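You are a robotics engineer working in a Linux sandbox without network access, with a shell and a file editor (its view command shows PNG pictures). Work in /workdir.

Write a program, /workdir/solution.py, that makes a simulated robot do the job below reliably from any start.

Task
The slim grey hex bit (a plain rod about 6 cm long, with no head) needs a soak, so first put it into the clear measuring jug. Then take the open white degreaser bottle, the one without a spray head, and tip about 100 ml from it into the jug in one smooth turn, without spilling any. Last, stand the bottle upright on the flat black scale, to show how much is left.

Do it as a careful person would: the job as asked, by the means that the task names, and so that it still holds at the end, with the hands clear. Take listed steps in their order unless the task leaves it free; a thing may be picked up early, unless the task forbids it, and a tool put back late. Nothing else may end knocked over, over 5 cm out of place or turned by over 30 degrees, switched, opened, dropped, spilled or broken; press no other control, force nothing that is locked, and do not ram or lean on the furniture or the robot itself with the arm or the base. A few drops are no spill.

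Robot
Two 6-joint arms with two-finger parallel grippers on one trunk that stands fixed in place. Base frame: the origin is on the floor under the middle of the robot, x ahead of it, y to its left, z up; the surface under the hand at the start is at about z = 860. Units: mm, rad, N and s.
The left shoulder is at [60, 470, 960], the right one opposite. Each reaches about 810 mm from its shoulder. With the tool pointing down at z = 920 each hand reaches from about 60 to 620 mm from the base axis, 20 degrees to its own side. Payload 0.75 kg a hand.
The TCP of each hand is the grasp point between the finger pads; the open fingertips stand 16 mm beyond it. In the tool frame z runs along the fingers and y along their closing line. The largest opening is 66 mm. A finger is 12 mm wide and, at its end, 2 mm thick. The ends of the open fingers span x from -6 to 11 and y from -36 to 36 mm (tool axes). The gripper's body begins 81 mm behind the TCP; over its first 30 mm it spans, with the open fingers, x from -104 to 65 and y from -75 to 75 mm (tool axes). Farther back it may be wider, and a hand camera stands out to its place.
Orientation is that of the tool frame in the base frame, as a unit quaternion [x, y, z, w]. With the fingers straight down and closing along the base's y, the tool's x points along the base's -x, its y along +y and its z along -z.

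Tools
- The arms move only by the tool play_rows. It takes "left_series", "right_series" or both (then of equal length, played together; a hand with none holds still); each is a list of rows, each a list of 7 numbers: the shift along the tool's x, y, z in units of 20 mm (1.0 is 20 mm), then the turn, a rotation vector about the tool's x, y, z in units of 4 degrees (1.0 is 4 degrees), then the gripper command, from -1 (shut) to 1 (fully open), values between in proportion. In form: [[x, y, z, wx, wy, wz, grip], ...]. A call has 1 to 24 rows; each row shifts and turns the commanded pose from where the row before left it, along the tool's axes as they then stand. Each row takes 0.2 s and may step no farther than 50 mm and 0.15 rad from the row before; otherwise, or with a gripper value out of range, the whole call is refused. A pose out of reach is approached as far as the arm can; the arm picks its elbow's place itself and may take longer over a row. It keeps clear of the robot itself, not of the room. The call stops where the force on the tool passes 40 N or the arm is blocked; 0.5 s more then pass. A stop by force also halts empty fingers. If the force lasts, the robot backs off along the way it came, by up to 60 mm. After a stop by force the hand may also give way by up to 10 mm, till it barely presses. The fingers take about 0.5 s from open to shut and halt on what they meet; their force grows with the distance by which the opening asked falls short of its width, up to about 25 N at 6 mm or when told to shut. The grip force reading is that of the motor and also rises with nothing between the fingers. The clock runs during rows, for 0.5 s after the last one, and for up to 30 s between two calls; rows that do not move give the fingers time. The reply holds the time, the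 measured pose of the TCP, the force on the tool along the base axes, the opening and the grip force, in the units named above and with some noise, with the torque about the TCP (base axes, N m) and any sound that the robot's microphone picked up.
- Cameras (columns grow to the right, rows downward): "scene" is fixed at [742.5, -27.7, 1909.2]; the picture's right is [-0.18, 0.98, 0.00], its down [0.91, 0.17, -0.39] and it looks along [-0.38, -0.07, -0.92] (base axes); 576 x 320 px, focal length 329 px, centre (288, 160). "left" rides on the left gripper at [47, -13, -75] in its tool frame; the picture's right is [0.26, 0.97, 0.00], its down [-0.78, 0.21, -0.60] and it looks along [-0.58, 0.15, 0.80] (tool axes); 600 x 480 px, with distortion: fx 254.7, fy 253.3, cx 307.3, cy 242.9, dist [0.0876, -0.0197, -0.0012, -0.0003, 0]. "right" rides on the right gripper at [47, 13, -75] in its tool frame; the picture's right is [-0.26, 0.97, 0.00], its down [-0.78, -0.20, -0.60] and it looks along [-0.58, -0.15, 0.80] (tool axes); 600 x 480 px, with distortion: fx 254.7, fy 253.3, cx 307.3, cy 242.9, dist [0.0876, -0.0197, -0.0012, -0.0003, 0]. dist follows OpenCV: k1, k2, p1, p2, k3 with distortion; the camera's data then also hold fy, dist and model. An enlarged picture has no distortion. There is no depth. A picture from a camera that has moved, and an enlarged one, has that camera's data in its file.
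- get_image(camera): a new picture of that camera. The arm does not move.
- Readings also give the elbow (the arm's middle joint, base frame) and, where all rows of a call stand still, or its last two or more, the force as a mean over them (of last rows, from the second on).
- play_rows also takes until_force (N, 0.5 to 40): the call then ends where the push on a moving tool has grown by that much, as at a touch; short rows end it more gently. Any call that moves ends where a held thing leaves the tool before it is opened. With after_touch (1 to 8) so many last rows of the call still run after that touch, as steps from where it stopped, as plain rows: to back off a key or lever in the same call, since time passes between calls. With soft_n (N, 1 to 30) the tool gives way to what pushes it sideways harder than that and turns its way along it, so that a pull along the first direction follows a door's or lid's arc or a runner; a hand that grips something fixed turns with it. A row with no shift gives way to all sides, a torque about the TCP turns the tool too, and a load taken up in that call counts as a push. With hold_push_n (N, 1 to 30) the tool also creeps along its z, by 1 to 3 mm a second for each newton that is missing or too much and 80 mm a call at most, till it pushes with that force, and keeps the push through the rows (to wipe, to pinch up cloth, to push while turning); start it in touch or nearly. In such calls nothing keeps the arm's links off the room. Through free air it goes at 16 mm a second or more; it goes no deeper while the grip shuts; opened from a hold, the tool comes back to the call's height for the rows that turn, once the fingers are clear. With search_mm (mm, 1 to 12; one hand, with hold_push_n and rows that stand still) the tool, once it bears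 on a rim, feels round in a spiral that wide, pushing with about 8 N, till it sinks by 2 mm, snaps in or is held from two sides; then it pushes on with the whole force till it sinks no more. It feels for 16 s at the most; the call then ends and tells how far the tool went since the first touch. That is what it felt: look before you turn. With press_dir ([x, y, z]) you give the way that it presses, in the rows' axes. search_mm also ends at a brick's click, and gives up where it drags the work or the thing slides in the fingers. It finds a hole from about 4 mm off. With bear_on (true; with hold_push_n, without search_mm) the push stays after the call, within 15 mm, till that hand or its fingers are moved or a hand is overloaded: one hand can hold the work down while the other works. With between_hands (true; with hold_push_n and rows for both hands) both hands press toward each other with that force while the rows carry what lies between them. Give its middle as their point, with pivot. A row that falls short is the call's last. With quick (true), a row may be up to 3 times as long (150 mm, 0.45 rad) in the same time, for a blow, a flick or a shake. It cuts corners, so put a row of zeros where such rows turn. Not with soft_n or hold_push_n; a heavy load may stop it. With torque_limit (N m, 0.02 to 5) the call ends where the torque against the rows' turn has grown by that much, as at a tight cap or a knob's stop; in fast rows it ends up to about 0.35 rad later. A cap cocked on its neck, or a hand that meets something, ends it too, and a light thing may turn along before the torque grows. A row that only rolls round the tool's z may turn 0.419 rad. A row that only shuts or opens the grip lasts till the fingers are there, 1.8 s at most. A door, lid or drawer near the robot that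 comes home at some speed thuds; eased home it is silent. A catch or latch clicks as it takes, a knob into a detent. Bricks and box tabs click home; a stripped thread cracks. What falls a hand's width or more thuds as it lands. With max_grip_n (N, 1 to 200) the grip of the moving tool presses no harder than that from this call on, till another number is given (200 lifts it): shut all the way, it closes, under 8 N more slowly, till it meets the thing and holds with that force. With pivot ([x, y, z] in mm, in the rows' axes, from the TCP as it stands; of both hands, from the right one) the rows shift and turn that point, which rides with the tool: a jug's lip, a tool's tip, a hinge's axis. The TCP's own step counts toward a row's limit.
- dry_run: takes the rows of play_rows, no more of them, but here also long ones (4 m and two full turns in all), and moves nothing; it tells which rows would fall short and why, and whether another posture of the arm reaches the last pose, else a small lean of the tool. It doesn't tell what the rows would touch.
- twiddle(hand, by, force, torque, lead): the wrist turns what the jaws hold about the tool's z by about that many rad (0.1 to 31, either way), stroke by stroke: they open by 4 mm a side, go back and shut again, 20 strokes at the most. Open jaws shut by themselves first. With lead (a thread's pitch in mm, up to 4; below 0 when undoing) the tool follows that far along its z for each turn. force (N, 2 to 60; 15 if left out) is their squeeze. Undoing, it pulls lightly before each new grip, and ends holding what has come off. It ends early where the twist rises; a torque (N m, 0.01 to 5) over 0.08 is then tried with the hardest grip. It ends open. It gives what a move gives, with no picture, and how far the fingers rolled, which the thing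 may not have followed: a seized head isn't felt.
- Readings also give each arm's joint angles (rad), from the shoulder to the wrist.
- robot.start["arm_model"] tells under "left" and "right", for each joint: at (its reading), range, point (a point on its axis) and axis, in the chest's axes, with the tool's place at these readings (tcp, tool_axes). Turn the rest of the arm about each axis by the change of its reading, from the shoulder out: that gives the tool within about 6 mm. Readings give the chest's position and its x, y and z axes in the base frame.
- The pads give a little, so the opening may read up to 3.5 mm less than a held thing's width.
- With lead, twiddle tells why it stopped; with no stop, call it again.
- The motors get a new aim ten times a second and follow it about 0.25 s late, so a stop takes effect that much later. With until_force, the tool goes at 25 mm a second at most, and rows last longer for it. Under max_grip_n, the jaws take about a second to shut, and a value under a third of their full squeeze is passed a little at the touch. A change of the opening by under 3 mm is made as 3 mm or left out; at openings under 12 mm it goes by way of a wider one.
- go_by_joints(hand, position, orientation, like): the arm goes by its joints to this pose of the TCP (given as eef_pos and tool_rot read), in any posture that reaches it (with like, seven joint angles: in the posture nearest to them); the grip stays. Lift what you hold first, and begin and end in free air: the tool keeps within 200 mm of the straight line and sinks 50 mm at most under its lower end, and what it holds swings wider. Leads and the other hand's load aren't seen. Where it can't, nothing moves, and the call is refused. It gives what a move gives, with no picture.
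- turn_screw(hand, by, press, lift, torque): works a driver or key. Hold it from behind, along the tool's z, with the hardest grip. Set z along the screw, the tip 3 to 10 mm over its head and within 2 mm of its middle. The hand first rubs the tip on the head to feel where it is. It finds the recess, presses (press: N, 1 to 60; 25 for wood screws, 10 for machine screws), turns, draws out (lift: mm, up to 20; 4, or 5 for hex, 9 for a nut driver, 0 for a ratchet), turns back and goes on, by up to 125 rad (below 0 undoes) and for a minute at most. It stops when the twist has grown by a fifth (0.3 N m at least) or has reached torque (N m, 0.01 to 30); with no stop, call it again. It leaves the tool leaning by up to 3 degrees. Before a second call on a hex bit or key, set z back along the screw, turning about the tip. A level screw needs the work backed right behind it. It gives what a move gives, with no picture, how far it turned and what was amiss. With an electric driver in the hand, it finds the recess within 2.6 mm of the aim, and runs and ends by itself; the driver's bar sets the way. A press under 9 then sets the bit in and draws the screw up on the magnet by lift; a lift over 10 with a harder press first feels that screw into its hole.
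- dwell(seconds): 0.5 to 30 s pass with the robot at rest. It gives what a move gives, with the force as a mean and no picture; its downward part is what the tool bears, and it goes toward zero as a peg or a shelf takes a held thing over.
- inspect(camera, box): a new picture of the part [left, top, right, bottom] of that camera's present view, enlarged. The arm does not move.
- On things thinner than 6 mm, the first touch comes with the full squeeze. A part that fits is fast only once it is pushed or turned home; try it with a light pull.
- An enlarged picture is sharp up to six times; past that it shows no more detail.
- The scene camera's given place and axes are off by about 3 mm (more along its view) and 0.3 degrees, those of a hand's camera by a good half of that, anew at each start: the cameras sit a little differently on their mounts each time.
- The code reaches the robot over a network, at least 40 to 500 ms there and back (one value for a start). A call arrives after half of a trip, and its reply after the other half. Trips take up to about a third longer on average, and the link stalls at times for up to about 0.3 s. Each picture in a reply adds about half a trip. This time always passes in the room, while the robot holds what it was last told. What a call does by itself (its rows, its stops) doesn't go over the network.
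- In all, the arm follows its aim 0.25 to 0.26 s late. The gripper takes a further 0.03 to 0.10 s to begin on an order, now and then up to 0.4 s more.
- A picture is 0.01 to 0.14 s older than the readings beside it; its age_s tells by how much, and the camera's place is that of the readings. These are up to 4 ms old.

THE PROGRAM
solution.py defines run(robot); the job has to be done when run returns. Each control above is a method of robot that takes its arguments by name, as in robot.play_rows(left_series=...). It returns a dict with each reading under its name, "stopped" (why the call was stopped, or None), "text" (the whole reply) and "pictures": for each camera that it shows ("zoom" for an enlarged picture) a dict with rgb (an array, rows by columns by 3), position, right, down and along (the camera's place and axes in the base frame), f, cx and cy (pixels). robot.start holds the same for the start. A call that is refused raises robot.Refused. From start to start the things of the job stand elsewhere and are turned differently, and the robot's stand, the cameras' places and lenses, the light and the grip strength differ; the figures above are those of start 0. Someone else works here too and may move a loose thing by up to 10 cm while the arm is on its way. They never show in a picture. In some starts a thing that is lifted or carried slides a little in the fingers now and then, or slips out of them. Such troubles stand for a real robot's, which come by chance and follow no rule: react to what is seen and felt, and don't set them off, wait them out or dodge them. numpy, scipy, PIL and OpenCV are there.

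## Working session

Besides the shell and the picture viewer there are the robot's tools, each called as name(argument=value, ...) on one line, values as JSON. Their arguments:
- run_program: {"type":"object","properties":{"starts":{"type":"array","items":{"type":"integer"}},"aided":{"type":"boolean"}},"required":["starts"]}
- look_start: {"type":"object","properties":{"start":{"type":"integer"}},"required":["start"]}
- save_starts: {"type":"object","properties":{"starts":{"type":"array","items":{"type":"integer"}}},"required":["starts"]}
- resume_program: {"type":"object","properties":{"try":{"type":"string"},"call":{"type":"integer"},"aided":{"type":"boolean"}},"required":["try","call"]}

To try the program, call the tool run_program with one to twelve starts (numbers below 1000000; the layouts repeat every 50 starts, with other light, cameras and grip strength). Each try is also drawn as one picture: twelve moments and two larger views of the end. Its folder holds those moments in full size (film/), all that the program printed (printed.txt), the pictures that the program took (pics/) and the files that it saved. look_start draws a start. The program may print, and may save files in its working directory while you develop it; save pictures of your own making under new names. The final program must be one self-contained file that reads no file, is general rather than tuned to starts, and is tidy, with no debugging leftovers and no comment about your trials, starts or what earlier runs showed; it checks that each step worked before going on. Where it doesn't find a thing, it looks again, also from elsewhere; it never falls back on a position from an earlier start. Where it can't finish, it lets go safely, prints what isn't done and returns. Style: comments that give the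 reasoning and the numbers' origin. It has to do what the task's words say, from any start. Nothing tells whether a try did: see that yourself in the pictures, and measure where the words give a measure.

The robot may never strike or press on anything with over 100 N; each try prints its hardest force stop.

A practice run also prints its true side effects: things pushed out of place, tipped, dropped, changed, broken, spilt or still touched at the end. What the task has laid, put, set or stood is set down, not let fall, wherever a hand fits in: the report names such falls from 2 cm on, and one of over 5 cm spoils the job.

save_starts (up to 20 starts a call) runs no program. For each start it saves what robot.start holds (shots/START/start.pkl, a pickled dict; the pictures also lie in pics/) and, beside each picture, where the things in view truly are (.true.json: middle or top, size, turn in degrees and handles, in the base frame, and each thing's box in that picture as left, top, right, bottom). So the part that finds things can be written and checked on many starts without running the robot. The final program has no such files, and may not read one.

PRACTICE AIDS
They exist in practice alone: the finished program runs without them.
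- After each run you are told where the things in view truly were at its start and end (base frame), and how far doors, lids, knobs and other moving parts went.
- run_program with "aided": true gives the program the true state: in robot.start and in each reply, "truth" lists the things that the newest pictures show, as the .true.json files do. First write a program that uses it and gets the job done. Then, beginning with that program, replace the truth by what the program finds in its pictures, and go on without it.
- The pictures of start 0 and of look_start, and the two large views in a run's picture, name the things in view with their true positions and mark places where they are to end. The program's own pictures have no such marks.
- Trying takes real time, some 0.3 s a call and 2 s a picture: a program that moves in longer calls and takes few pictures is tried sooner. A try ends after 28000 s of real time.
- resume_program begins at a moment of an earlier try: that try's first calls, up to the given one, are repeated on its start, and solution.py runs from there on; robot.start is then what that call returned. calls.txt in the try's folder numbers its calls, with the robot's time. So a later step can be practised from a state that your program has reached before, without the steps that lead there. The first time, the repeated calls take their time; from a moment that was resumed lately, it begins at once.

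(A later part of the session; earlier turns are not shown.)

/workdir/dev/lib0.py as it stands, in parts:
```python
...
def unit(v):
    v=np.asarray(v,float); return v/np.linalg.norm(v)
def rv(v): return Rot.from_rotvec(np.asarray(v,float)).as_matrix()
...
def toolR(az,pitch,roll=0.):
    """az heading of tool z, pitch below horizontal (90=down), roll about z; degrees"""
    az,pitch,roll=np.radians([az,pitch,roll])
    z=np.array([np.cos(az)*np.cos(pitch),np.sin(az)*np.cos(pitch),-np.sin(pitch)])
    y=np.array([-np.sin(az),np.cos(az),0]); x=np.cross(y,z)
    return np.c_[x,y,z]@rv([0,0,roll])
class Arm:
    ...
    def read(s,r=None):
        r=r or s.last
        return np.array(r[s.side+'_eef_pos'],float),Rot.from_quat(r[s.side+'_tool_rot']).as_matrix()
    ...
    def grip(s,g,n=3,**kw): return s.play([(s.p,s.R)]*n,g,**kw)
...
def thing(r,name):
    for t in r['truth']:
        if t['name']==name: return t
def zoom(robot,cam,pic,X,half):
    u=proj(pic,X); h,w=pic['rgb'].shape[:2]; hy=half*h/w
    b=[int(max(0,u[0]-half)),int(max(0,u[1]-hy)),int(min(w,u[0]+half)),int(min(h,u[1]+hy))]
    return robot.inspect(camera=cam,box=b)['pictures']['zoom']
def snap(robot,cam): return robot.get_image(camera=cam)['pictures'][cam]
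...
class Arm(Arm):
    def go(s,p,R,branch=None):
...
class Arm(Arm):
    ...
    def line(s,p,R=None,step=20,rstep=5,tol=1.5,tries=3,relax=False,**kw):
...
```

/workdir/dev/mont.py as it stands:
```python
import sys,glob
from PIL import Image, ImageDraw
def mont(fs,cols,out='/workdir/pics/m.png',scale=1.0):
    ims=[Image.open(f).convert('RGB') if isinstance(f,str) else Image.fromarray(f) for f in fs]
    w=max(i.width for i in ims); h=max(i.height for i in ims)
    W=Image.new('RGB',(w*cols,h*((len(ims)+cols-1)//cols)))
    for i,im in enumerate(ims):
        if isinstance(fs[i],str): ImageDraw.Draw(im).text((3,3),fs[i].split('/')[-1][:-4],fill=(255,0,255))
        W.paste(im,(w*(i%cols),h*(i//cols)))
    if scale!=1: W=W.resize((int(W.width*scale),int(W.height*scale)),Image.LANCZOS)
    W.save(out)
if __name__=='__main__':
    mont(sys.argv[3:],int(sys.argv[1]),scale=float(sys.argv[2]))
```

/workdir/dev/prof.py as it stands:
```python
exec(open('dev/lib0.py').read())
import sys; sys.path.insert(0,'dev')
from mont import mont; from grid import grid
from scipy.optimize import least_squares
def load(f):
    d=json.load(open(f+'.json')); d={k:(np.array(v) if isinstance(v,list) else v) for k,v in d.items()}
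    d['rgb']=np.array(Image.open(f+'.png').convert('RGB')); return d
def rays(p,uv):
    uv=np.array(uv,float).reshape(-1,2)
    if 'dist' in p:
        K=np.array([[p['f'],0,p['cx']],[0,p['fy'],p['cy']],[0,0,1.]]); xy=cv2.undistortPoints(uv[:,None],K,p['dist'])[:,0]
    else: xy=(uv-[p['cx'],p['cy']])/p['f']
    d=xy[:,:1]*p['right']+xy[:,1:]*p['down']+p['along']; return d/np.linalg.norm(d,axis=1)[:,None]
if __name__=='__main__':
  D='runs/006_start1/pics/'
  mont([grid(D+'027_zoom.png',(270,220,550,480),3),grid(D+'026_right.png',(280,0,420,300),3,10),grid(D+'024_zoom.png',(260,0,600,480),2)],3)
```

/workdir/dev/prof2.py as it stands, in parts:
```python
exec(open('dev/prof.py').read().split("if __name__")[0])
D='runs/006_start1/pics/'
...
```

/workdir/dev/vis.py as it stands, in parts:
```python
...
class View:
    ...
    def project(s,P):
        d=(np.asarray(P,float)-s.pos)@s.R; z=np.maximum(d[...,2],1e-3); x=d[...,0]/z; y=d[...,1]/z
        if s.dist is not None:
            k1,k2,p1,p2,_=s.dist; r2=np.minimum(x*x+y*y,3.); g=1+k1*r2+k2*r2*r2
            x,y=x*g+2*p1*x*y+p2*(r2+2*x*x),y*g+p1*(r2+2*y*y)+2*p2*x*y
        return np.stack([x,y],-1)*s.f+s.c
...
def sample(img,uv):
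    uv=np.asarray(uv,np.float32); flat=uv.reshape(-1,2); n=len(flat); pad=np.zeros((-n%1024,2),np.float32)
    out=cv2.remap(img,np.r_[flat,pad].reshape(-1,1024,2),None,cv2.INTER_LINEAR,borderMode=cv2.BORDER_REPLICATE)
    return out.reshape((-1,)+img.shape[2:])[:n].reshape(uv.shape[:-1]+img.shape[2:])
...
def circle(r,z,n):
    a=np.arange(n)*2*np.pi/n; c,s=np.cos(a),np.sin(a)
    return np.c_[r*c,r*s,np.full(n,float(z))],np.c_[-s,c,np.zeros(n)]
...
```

run_program(starts=[8], aided=true)

```text
start 8: the program ran to its end; ended at 27 s after 29 calls; force stops 0; side effects: none; picture: runs/010_start8/film.png
truly, at the start (base frame, mm): long hex bit middle [306.0, -50.0, 865.0], turned -90.0 degrees; jug top [333.0, 92.0, 864.0], turned 157.0 degrees; degreaser bottle middle [311.0, -188.0, 954.0], turned 49.0 degrees; measuring jug middle [320.0, 98.0, 932.0], turned 157.0 degrees; kitchen scale pan top [588.0, 50.0, 878.0], turned -90.0 degrees; stem bolt middle [549.0, 433.0, 905.0], turned to 0.0 degrees (shut -720.0, open 760.0); paint brush middle [505.0, -560.0, 868.0], turned -86.0 degrees; handlebar stem middle [536.0, 494.0, 880.0], turned -78.0 degrees; brake lever middle [488.0, 323.0, 868.0], turned -165.0 degrees; grease tin middle [535.0, -360.0, 871.0], turned -90.0 degrees; brake lever arm middle [474.0, 257.0, 867.0], turned to -0.0 degrees (shut 0.0, open 32.0); sponge middle [300.0, 800.0, 876.0]; spare crank arm middle [621.0, 464.0, 870.0], turned -96.0 degrees; crank bolt middle [629.0, 545.0, 880.0], turned to 0.0 degrees (shut -720.0, open 760.0); spare seat post middle [588.0, -654.0, 874.0], turned -90.0 degrees; sanding block middle [550.0, -240.0, 875.0], turned 0.0 degrees
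truly, at the end (base frame, mm): long hex bit middle [306.0, -50.0, 865.0], turned -90.0 degrees; jug top [333.0, 92.0, 864.0], turned 157.0 degrees; degreaser bottle middle [311.0, -188.0, 954.0], turned 49.0 degrees; measuring jug middle [320.0, 98.0, 932.0], turned 157.0 degrees; kitchen scale pan top [588.0, 50.0, 878.0], turned -90.0 degrees; paint brush middle [505.0, -560.0, 868.0], turned -86.0 degrees; grease tin middle [535.0, -360.0, 871.0], turned -90.0 degrees; kitchen scale tare button middle [484.0, -5.0, 879.0], slid to -0.0 (shut 0.0, open 2.0); spare seat post middle [588.0, -654.0, 874.0], turned -90.0 degrees; sanding block middle [550.0, -240.0, 875.0], turned 0.0 degrees; bike bottle cap middle [700.0, -650.0, 1065.0], turned -82.0 degrees
truly, parts that move: stem bolt turns from -720 (shut) to 760 (open) degrees: 0 at the start, 0 to 0 on the way, 0 at the end; brake lever arm turns from 0 (shut) to 32 (open) degrees: -0 at the start, -0 to -0 on the way, -0 at the end; crank bolt turns from -720 (shut) to 760 (open) degrees: 0 at the start, 0 to 0 on the way, 0 at the end; kitchen scale tare button slides from 0 (shut) to 2 (open) mm: -0 at the start, -0 to -0 on the way, -0 at the end
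 1300.] err [ 2.2  0.3 -9.1] rerr [ 0.99  0.32 -0.1 ] F [-8.5, 8.2, -8.2] None M [0.32, -0.05, -0.28] gap 66.0 0.1 q [0.672, 0.002, 0.0, 1.288, 1.068, 1.042, 1.96] []
t 6.4 left cmd [ 330.   60. 1300.] err [ 2.1 -0.2 -8.5] rerr [1.1  0.53 0.05] F [-10.1, 7.9, -8.7] [-10.32, 8.5, -9.96] M [0.13, -0.07, -0.03] gap 9.0 0.1 q [0.674, 0.003, 0.0, 1.286, 1.068, 1.042, 1.965] []
go [-0.67 -0.    1.27 -1.07  1.04  2.75]
t 10.9 left cmd [ 330.   60. 1300.] err [ 2.5 -1.  -8.3] rerr [ 0.94  0.52 -0.04] F [-3.0, 3.5, -1.4] None M [0.18, 0.08, -0.26] gap 9.0 0.1 q [0.674, 0.005, 0.0, 1.283, 1.068, 1.04, -2.747] []
t 12.3 left cmd [ 330.   60. 1300.] err [ 2.6 -1.1 -8.3] rerr [ 0.87  0.36 -0.06] F [-1.4, 3.2, -0.9] [-1.2, 3.23, -0.27] M [0.19, 0.1, -0.29] gap 9.0 0.0 q [0.674, 0.005, 0.0, 1.283, 1.068, 1.04, -2.749] []
go [-0.67 -0.    1.27 -1.07  1.04  1.17]
t 14.5 left cmd [ 330.   60. 1300.] err [ 2.7 -1.2 -8.3] rerr [0.87 0.3  0.01] F [-3.2, 3.1, -3.0] None M [0.04, -0.08, 0.13] gap 9.0 0.1 q [0.674, 0.005, 0.0, 1.283, 1.068, 1.038, -1.18] []
t 15.9 left cmd [ 330.   60. 1300.] err [ 2.7 -1.3 -8.3] rerr [0.87 0.3  0.01] F [-2.6, 2.8, -2.1] [-2.74, 1.51, -1.15] M [0.05, -0.1, 0.15] gap 9.0 0.0 q [0.674, 0.007, 0.0, 1.281, 1.068, 1.038, -1.18] []
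t 18.1 left cmd [ 330.   60. 1300.] err [ 2.8 -1.3 -8.3] rerr [ 0.81  0.6  -0.01] F [-6.4, 5.6, -8.3] [-5.41, 3.68, -4.88] M [-0.28, -0.01, 0.27] gap 66.0 0.0 q [0.674, 0.007, 0.0, 1.281, 1.066, 1.04, -1.175] []
t 19.9 left cmd [ 330.   60. 1300.] err [ 2.5 -1.5 -8. ] rerr [0.76 0.65 0.05] F [2.4, -0.4, 4.7] [0.18, -0.41, 2.29] M [0.22, 0.0, -0.15] gap 49.9 0.1 q [0.674, 0.007, 0.0, 1.281, 1.07, 1.04, -1.175] []
t 21.6 left cmd [ 330.   60. 1300.] err [ 2.8 -1.4 -8.4] rerr [0.87 0.53 0.04] F [-3.1, 3.2, -4.1] [-2.61, 2.88, -1.91] M [-0.12, 0.1, 0.0] gap 33.0 0.2 q [0.674, 0.007, 0.0, 1.281, 1.068, 1.04, -1.175] []
t 23.4 left cmd [ 330.   60. 1300.] err [ 3.1 -1.2 -8.4] rerr [1.03 0.7  0.13] F [-6.2, 4.4, -6.9] [-6.44, 4.73, -6.9] M [-0.29, -0.08, 0.24] gap 23.1 0.1 q [0.675, 0.007, 0.0, 1.281, 1.063, 1.04, -1.169] []
t 25.1 left cmd [ 330.   60. 1300.] err [ 3.  -1.3 -8.1] rerr [0.98 0.52 0.16] F [1.2, -0.2, 2.8] [-0.18, 0.86, 1.17] M [0.28, 0.06, -0.28] gap 9.9 0.0 q [0.675, 0.007, 0.0, 1.281, 1.065, 1.038, -1.175] []
t 26.7 left cmd [ 330.   60. 1300.] err [ 3.  -1.4 -7.9] rerr [0.87 0.53 0.04] F [-2.5, 2.0, -0.8] [-2.02, 1.56, -0.4] M [0.13, -0.05, 0.01] gap 0.0 25.5 q [0.675, 0.007, 0.0, 1.281, 1.066, 1.038, -1.175] []
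```

```bash
cd /workdir; cat > dev/t.py <<'E'
import os; os.chdir('/workdir')
exec(open('dev/prof.py').read().split("if __name__")[0]); exec(open('dev/vis.py').read())
import glob
fs=sorted(glob.glob('runs/010_start8/pics/*zoom.png')); L=[]
for f in fs:
    v=View(load(f[:-4])); C=v.pos; P=np.array([330,60,1300.]); d=unit(P-C); z=unit(np.cross(d,[1,0,0])); z*=-np.sign(z[1]); y=np.cross(z,d)
    P=P+[2.5,-1,-8.3]
    a,b=np.meshgrid(np.arange(-270,40,1/3),np.arange(-120,120,1/3))
    im=sample(v.rgb,v.project(P+a[...,None]*z+b[...,None]*y)); im=np.clip(im*1.8,0,255).astype(np.uint8)
    for i in range(-260,40,20):
        cv2.putText(im,str(i),((i+270)*3-12,12),0,.35,(255,0,255))
        for j in range(-100,120,20):
            cv2.circle(im,((i+270)*3,(j+120)*3),1,(255,0,255),-1); cv2.putText(im,str(j),(0,(j+120)*3+4),0,.35,(255,0,255))
    L.append(im)
mont(L,2)
E
python3 dev/t.py
```

```text
(no output)
```

View /workdir/pics/m.png

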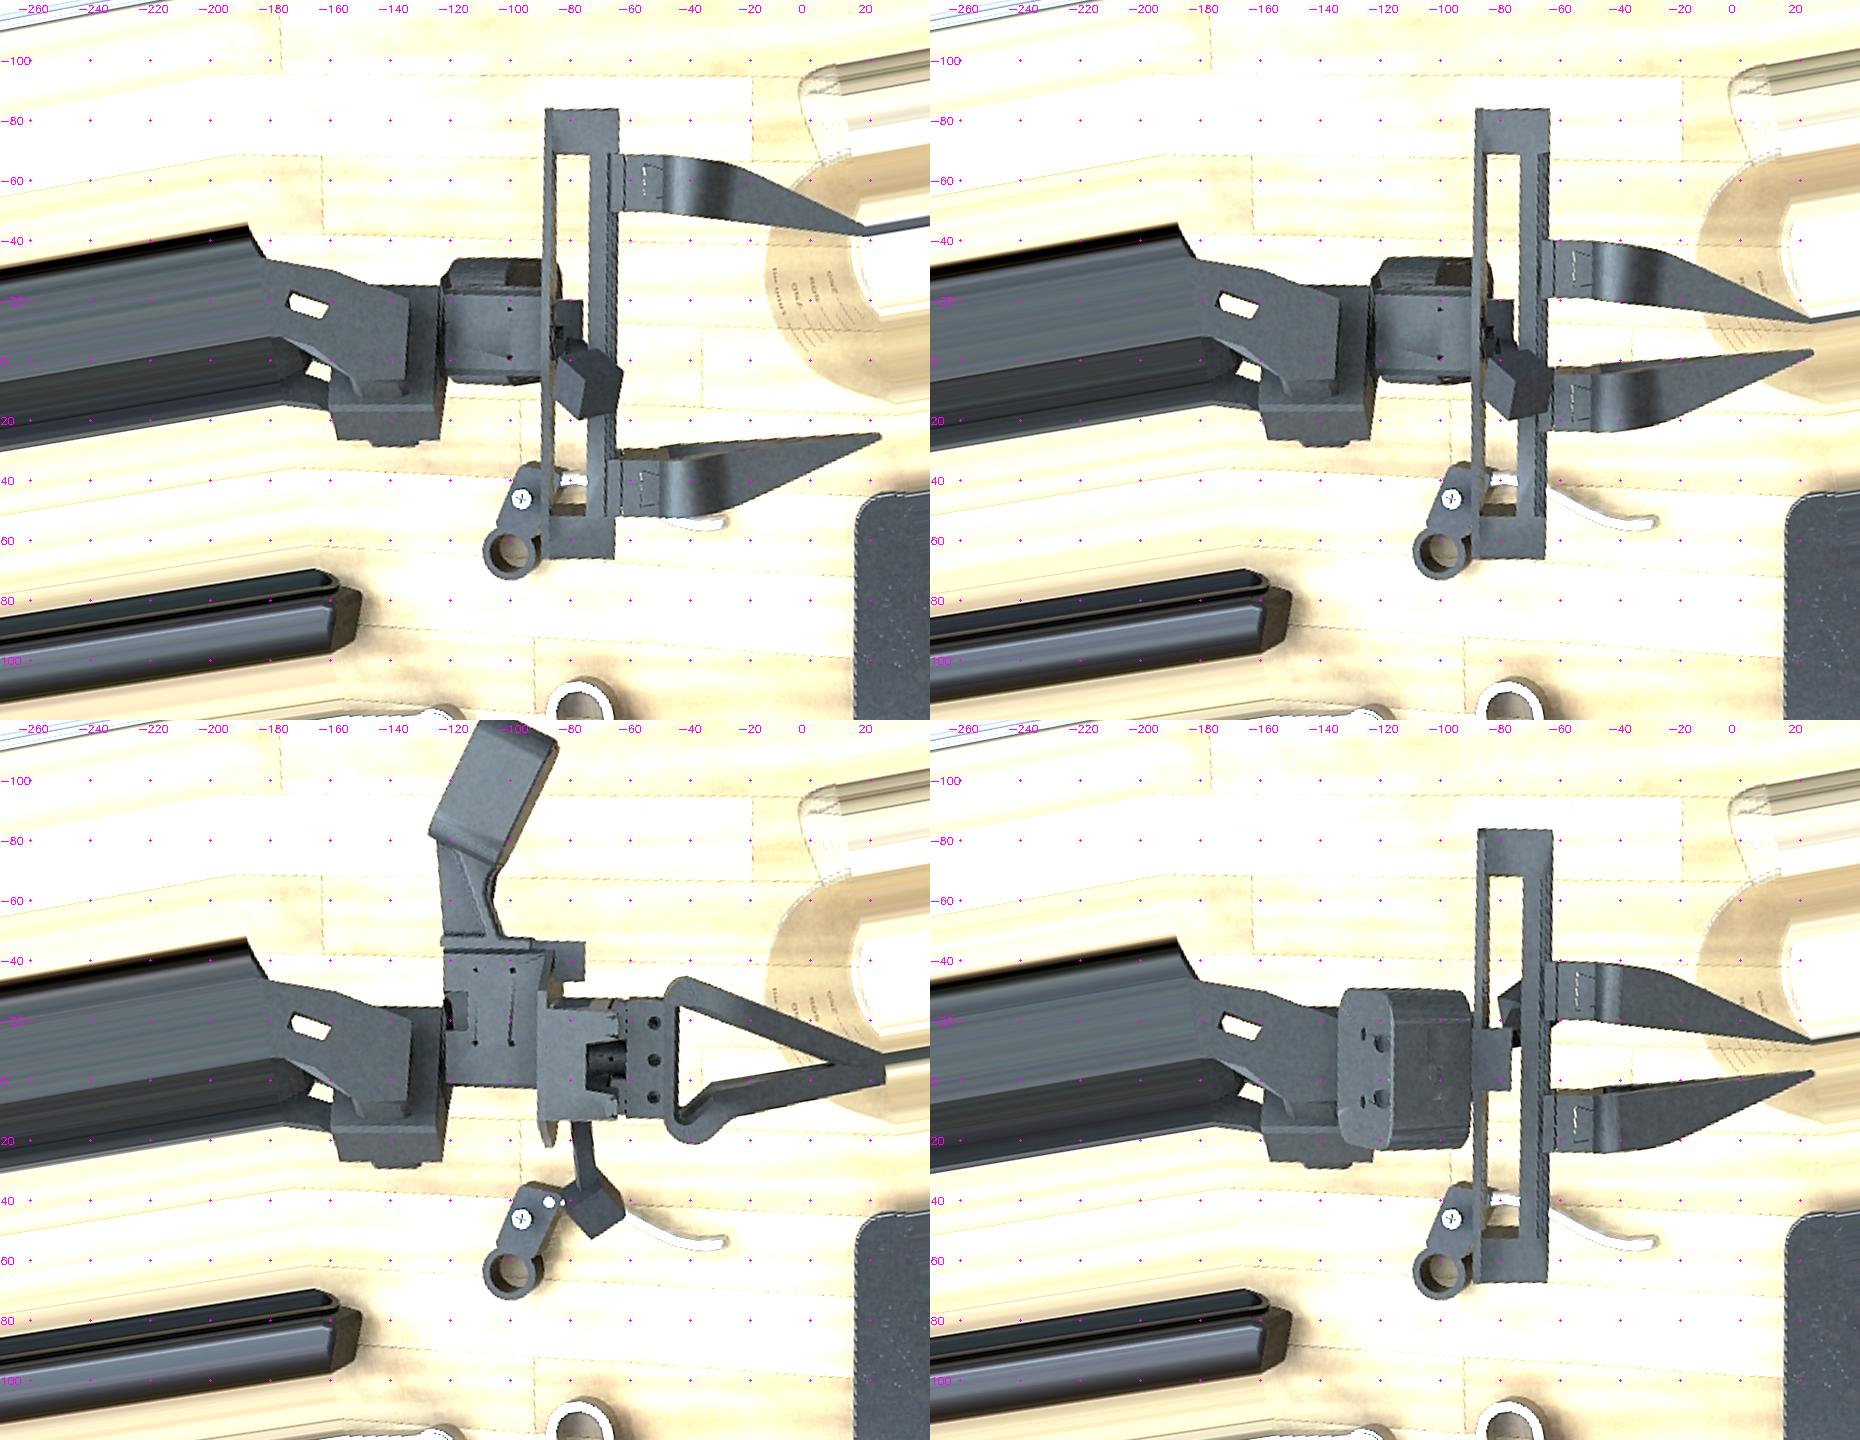

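```bash
cd /workdir/dev; cat > e1.py <<'E'
def run(robot):
    T=np.array(thing(robot.start,'long hex bit')['centre']); J=np.array(thing(robot.start,'jug')['top']); sc=robot.start['pictures']['scene']
    a=Arm(robot,'left'); R=toolR(0,85); a.grip(.3)
    a.go([T[0],T[1],1060],toolR(-55,70)); R=toolR(0,90); R=rv([np.radians(12),0,0])@R
    a.line([T[0],T[1],930],R); snap(robot,'left'); zoom(robot,'scene',sc,T,48)
    a.line([T[0],T[1],866],R,step=4,tries=1,until_force=12); snap(robot,'left')
    a.grip(-1,5); snap(robot,'left')
    a.line([T[0],T[1]+20,1060],toolR(-30,70)); r=robot.get_image(camera='left'); print(thing(r,'long hex bit'))
    a.line([J[0],J[1],1060],toolR(-55,90)); zoom(robot,'scene',sc,J,68)
    a.line([J[0],J[1],1000],toolR(-55,90)); r=robot.get_image(camera='left'); print(thing(r,'long hex bit'))
    a.grip(-.3,5); print(a.last['text'][-300:]); snap(robot,'left')
    a.line([J[0],J[1],1080],toolR(-55,90))
E
cat lib0.py vis.py e1.py > ../solution.py
```

```text
(no output)
```

run_program(starts=[8], aided=true)

```text
start 8: the program crashed; ended at 3 s after 2 calls; force stops 0; side effects: none; picture: runs/011_start8/film.png
truly, at the start (base frame, mm): long hex bit middle [306.0, -50.0, 865.0], turned -90.0 degrees; jug top [333.0, 92.0, 864.0], turned 157.0 degrees; degreaser bottle middle [311.0, -188.0, 954.0], turned 49.0 degrees; measuring jug middle [320.0, 98.0, 932.0], turned 157.0 degrees; kitchen scale pan top [588.0, 50.0, 878.0], turned -90.0 degrees; stem bolt middle [549.0, 433.0, 905.0], turned to 0.0 degrees (shut -720.0, open 760.0); paint brush middle [505.0, -560.0, 868.0], turned -86.0 degrees; handlebar stem middle [536.0, 494.0, 880.0], turned -78.0 degrees; brake lever middle [488.0, 323.0, 868.0],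 turned -165.0 degrees; grease tin middle [535.0, -360.0, 871.0], turned -90.0 degrees; brake lever arm middle [474.0, 257.0, 867.0], turned to -0.0 degrees (shut 0.0, open 32.0); sponge middle [300.0, 800.0, 876.0]; spare crank arm middle [621.0, 464.0, 870.0], turned -96.0 degrees; crank bolt middle [629.0, 545.0, 880.0], turned to 0.0 degrees (shut -720.0, open 760.0); spare seat post middle [588.0, -654.0, 874.0], turned -90.0 degrees; sanding block middle [550.0, -240.0, 875.0], turned 0.0 degrees
truly, at the end (base frame, mm): jug top [333.0, 92.0, 864.0], turned 157.0 degrees; degreaser bottle middle [311.0, -188.0, 954.0], turned 49.0 degrees; measuring jug middle [320.0, 98.0, 932.0], turned 157.0 degrees; kitchen scale pan top [588.0, 50.0, 878.0], turned -90.0 degrees; kitchen scale tare button middle [484.0, -5.0, 879.0], slid to -0.0 (shut 0.0, open 2.0); cleaning brush middle [545.0, -140.0, 877.0], turned -5.0 degrees; kitchen scale middle [570.0, 50.0, 869.0], turned -90.0 degrees; tube drawer middle [391.0, 30.0, 734.0], slid to 0.0 (shut 0.0, open 340.0); sanding block middle [550.0, -240.0, 875.0], turned 0.0 degrees; paint brush middle [505.0, -560.0, 868.0], turned -86.0 degrees; grease tin middle [535.0, -360.0, 871.0], turned -90.0 degrees; brake lever arm middle [474.0, 257.0, 867.0], turned to -0.0 degrees (shut 0.0, open 32.0); nut middle [645.0, -245.0, 864.0], turned 10.0 degrees; bolt middle [675.0, -200.0, 869.0], turned -30.0 degrees; degreaser bottle cap middle [700.0, -100.0, 868.0], turned -90.0 degrees; spare seat post middle [588.0, -654.0, 874.0], turned -90.0 degrees
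truly, parts that move: stem bolt turns from -720 (shut) to 760 (open) degrees: 0 at the start, 0 to 0 on the way, 0 at the end; brake lever arm turns from 0 (shut) to 32 (open) degrees: -0 at the start, -0 to -0 on the way, -0 at the end; crank bolt turns from -720 (shut) to 760 (open) degrees: 0 at the start, 0 to 0 on the way, 0 at the end; kitchen scale tare button slides from 0 (shut) to 2 (open) mm: -0 at the start, -0 to -0 on the way, -0 at the end; tube drawer slides from 0 (shut) to 340 (open) mm: 0 at the start, 0 to 0 on the way, 0 at the end
t 1.2 left cmd [ 300.5  469.7 1157.5] err [0. 0. 0.] rerr [0. 0. 0.] F [-0.6, -1.3, -1.0] [-0.58, -0.95, -1.4] M [0.1, -0.3, 0.08] gap 42.9 0.1 q [0.002, -0.335, 0.0, 1.587, -0.002, 1.901, 0.0] []
go [-1.15  0.59  0.74  0.07  1.47 -0.19]
t 3.3 left cmd [ 306.  -50. 1060.] err [ -0.8   2.9 -10. ] rerr [1.43 0.97 0.11] F [-11.0, 24.5, -9.9] None M [0.33, 0.24, -0.04] gap 42.9 0.1 q [1.148, 0.595, 0.0, 0.759, -0.059, 1.475, 0.187] []
Traceback (most recent call last):
  File "solution.py", line 257, in run
    a.line([T[0],T[1],930],R); snap(robot,'left'); zoom(robot,'scene',sc,T,48)
    ~~~~~~^^^^^^^^^^^^^^^^^^^
  File "solution.py", line 123, in line
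    r=s.follow([(p0+(p-p0)*k/n,R0@rv(w*k/n)) for k in range(1,n+1)],**kw)
  File "solution.py", line 108, in follow
    qn=near(s.sh,np.array(p,float),R,q); assert qn is not None,p
                                                ^^^^^^^^^^^^^^
AssertionError: [305.63 -48.66 985.38]
```

```bash
cd /workdir/dev; cat > e1.py <<'E'
def run(robot):
    T=np.array(thing(robot.start,'long hex bit')['centre']); J=np.array(thing(robot.start,'jug')['top']); sc=robot.start['pictures']['scene']
    a=Arm(robot,'left'); a.grip(0)
    a.go([T[0]-30,T[1],1100],toolR(-40,50)); R=toolR(-5,45)
    a.line([T[0]-22,T[1],1000],R);a.line([T[0]-22,T[1],930],R); snap(robot,'left'); zoom(robot,'scene',sc,T,48)
    a.line([T[0]-22,T[1],870],R,step=4,tries=1,until_force=12); snap(robot,'left'); zoom(robot,'scene',sc,T,48)
    a.grip(-1,5); snap(robot,'left')
    a.line([T[0]-22,T[1],1090],R); r=robot.get_image(camera='left'); print(thing(r,'long hex bit'))
    a.line([J[0],J[1],1090],toolR(-55,90)); zoom(robot,'scene',sc,J,68)
    a.line([J[0],J[1],1020],toolR(-55,90)); r=robot.get_image(camera='left'); print(thing(r,'long hex bit'))
    a.grip(-.3,5); print(a.last['text'][-300:]); snap(robot,'left')
    a.line([J[0],J[1],1080],toolR(-55,90))
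E
cat lib0.py vis.py e1.py > ../solution.py
```

```text
(no output)
```

run_program(starts=[8], aided=true)

```text
start 8: the program ran to its end; ended at 36 s after 32 calls; force stops 0; side effects: none; picture: runs/012_start8/film.png
truly, at the start (base frame, mm): long hex bit middle [306.0, -50.0, 865.0], turned -90.0 degrees; jug top [333.0, 92.0, 864.0], turned 157.0 degrees; degreaser bottle middle [311.0, -188.0, 954.0], turned 49.0 degrees; measuring jug middle [320.0, 98.0, 932.0], turned 157.0 degrees; kitchen scale pan top [588.0, 50.0, 878.0], turned -90.0 degrees; stem bolt middle [549.0, 433.0, 905.0], turned to 0.0 degrees (shut -720.0, open 760.0); paint brush middle [505.0, -560.0, 868.0], turned -86.0 degrees; handlebar stem middle [536.0, 494.0, 880.0], turned -78.0 degrees; brake lever middle [488.0, 323.0, 868.0], turned -165.0 degrees; grease tin middle [535.0, -360.0, 871.0], turned -90.0 degrees; brake lever arm middle [474.0, 257.0, 867.0], turned to -0.0 degrees (shut 0.0, open 32.0); sponge middle [300.0, 800.0, 876.0]; spare crank arm middle [621.0, 464.0, 870.0], turned -96.0 degrees; crank bolt middle [629.0, 545.0, 880.0], turned to 0.0 degrees (shut -720.0, open 760.0); spare seat post middle [588.0, -654.0, 874.0], turned -90.0 degrees; sanding block middle [550.0, -240.0, 875.0], turned 0.0 degrees
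truly, at the end (base frame, mm): long hex bit middle [321.0, 100.0, 869.0], turned -148.0 degrees; jug top [333.0, 93.0, 864.0], turned 157.0 degrees; degreaser bottle middle [311.0, -188.0, 954.0], turned 49.0 degrees; measuring jug middle [319.0, 98.0, 932.0], turned 157.0 degrees; kitchen scale pan top [588.0, 50.0, 878.0], turned -90.0 degrees; kitchen scale tare button middle [484.0, -5.0, 879.0], slid to -0.0 (shut 0.0, open 2.0); brake lever arm middle [474.0, 257.0, 867.0], turned to -0.0 degrees (shut 0.0, open 32.0); kitchen scale middle [570.0, 50.0, 869.0], turned -90.0 degrees; brake lever middle [488.0, 323.0, 868.0], turned -165.0 degrees; tube drawer middle [391.0, 30.0, 734.0], slid to 0.0 (shut 0.0, open 340.0); paint brush middle [505.0, -560.0, 868.0], turned -86.0 degrees; cleaning brush middle [545.0, -140.0, 877.0], turned -5.0 degrees; rack clamp bolt middle [608.0, 267.0, 879.0], turned to 0.0 degrees (shut -720.0, open 760.0); grease tin middle [535.0, -360.0, 871.0], turned -90.0 degrees; rack clamp middle [599.0, 283.0, 867.0], turned -60.0 degrees; spare seat post middle [588.0, -654.0, 874.0], turned -90.0 degrees
truly, parts that move: stem bolt turns from -720 (shut) to 760 (open) degrees: 0 at the start, 0 to 0 on the way, 0 at the end; brake lever arm turns from 0 (shut) to 32 (open) degrees: -0 at the start, -0 to -0 on the way, -0 at the end; crank bolt turns from -720 (shut) to 760 (open) degrees: 0 at the start, 0 to 0 on the way, 0 at the end; kitchen scale tare button slides from 0 (shut) to 2 (open) mm: -0 at the start, -0 to -0 on the way, -0 at the end; tube drawer slides from 0 (shut) to 340 (open) mm: 0 at the start, 0 to 0 on the way, 0 at the end; rack clamp bolt turns from -720 (shut) to 760 (open) degrees: 0 at the start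, 0 to 0 on the way, 0 at the end; rear lamp button slides from 0 (shut) to 2 (open) mm: -0 at the start, -0 to -0 on the way, -0 at the end
[-0.58, -0.94, -1.38] M [0.1, -0.3, 0.08] gap 33.0 0.1 q [0.002, -0.335, 0.0, 1.587, -0.002, 1.901, 0.0] []
go [-1.31  0.33  1.14  0.43  1.1  -0.69]
t 3.6 left cmd [ 276.  -50. 1100.] err [  0.    2.9 -10.4] rerr [1.72 0.85 0.03] F [-5.2, 19.1, -7.3] None M [0.34, 0.2, 0.13] gap 33.0 0.1 q [1.304, 0.34, 0.0, 1.152, -0.414, 1.117, 0.682] []
t 7.5 line [ 284.  -50. 1000.] err [-0.4  0.2  1.1] [-0.34  0.05  0.14] n 2 lag [ -4. -41. -16.   4.   7.   0.] F [4.3, -23.4, 1.4] M [0.31, 0.06, 0.3] gap 33.0
t 10.5 line [284. -50. 930.] err [ 0.2  1.4 -3.2] [ 0.62  0.01 -0.08] n 2 lag [ -1. -45. -19.   4.   6.   4.] F [-0.8, 2.4, -7.0] M [-0.25, 0.19, -0.15] gap 33.0
t 15.6 line [284. -50. 870.] err [-0.3 -0.2  3. ] [ 0.03 -0.33 -0.19] n 0 lag [ 1.  2.  2.  0. -8. -7.] F [-2.1, 1.2, 10.6] M [0.43, 0.04, 0.35] gap 33.4
t 17.6 left cmd [283.96 -50.78 871.23] err [ 0.44 -0.22  1.17] rerr [ 0.26 -0.41 -0.07] F [-1.4, -2.6, 9.4] [-0.47, -2.48, 8.98] M [0.32, -0.07, 0.29] gap 9.7 33.2 q [1.41, 0.731, 0.0, 1.293, -0.897, 1.084, 1.749] []
t 22.1 line [ 284.  -50. 1090.] err [ 0.8 -0.6 -1.5] [-0.05 -0.07  0.02] n 2 lag [  0. -48.   0.   8.  -4.  -2.] F [6.0, -33.0, 9.5] M [0.26, 0.27, 0.19] gap 9.7
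{'name': 'long hex bit', 'centre': [313.0, -61.0, 1082.0], 'size': [11.0, 10.0, 60.0], 'yaw': -94.0, 'tilt': 89, 'foot_top_z': [1077.0, 1087.0]}
t 27.3 line [ 333.   92. 1090.] err [ 0.4 -0.8 -1.2] [ 0.15 -0.21 -0.03] n 2 lag [ -5. -45.   0.   1.  -3.  -8.] F [17.0, -22.3, 12.7] M [0.31, 0.24, -0.01] gap 9.7
t 30.4 line [ 333.   92. 1020.] err [ 1.2  1.1 -0.4] [-0.05  0.15 -0.13] n 2 lag [ -8. -33. -10.   8.   4. -12.] F [-2.4, 4.1, -6.8] M [-0.28, -0.22, -0.04] gap 9.7
{'name': 'long hex bit', 'centre': [345.0, 81.0, 984.0], 'size': [11.0, 10.0, 60.0], 'yaw': -144.0, 'tilt': 138, 'foot_top_z': [958.0, 1011.0]}
t 32.4 left cmd [ 331.8    92.99 1038.1 ] err [  1.7   -0.49 -18.2 ] rerr [ 1.55  1.39 -0.3 ] F [7.2, -8.7, 2.2] [5.32, -6.51, 0.46] M [0.26, 0.33, -0.04] gap 22.7 0.0 q [0.944, 0.379, 0.0, 1.183, 0.0, 1.58, -0.021] []
ght_grasp_force: 0.0
right_joint angles: [0.002, -0.337, 0.0, 1.583, -0.003, 1.902, 0.0]
right_elbow: [17.0, -470.0, 1262.9]
left joints allow a turn about the tool's z of: [2.967, -2.967]
chest position: [-0.0, -0.0, 960.1]
chest axes: [[1.0, 0.0, 0.0], [0.0, 1.0, 0.0], [0.0, 0.0, 1.0]]
heard: thud
t 35.6 line [ 333.   92. 1080.] err [ 0.5 -0.4  0.2] [-0.21 -0.15 -0.54] n 2 lag [ -6. -41. -15.   2.  -1.  -7.] F [1.7, -1.4, -5.9] M [0.31, 0.05, 0.07] gap 22.7
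```

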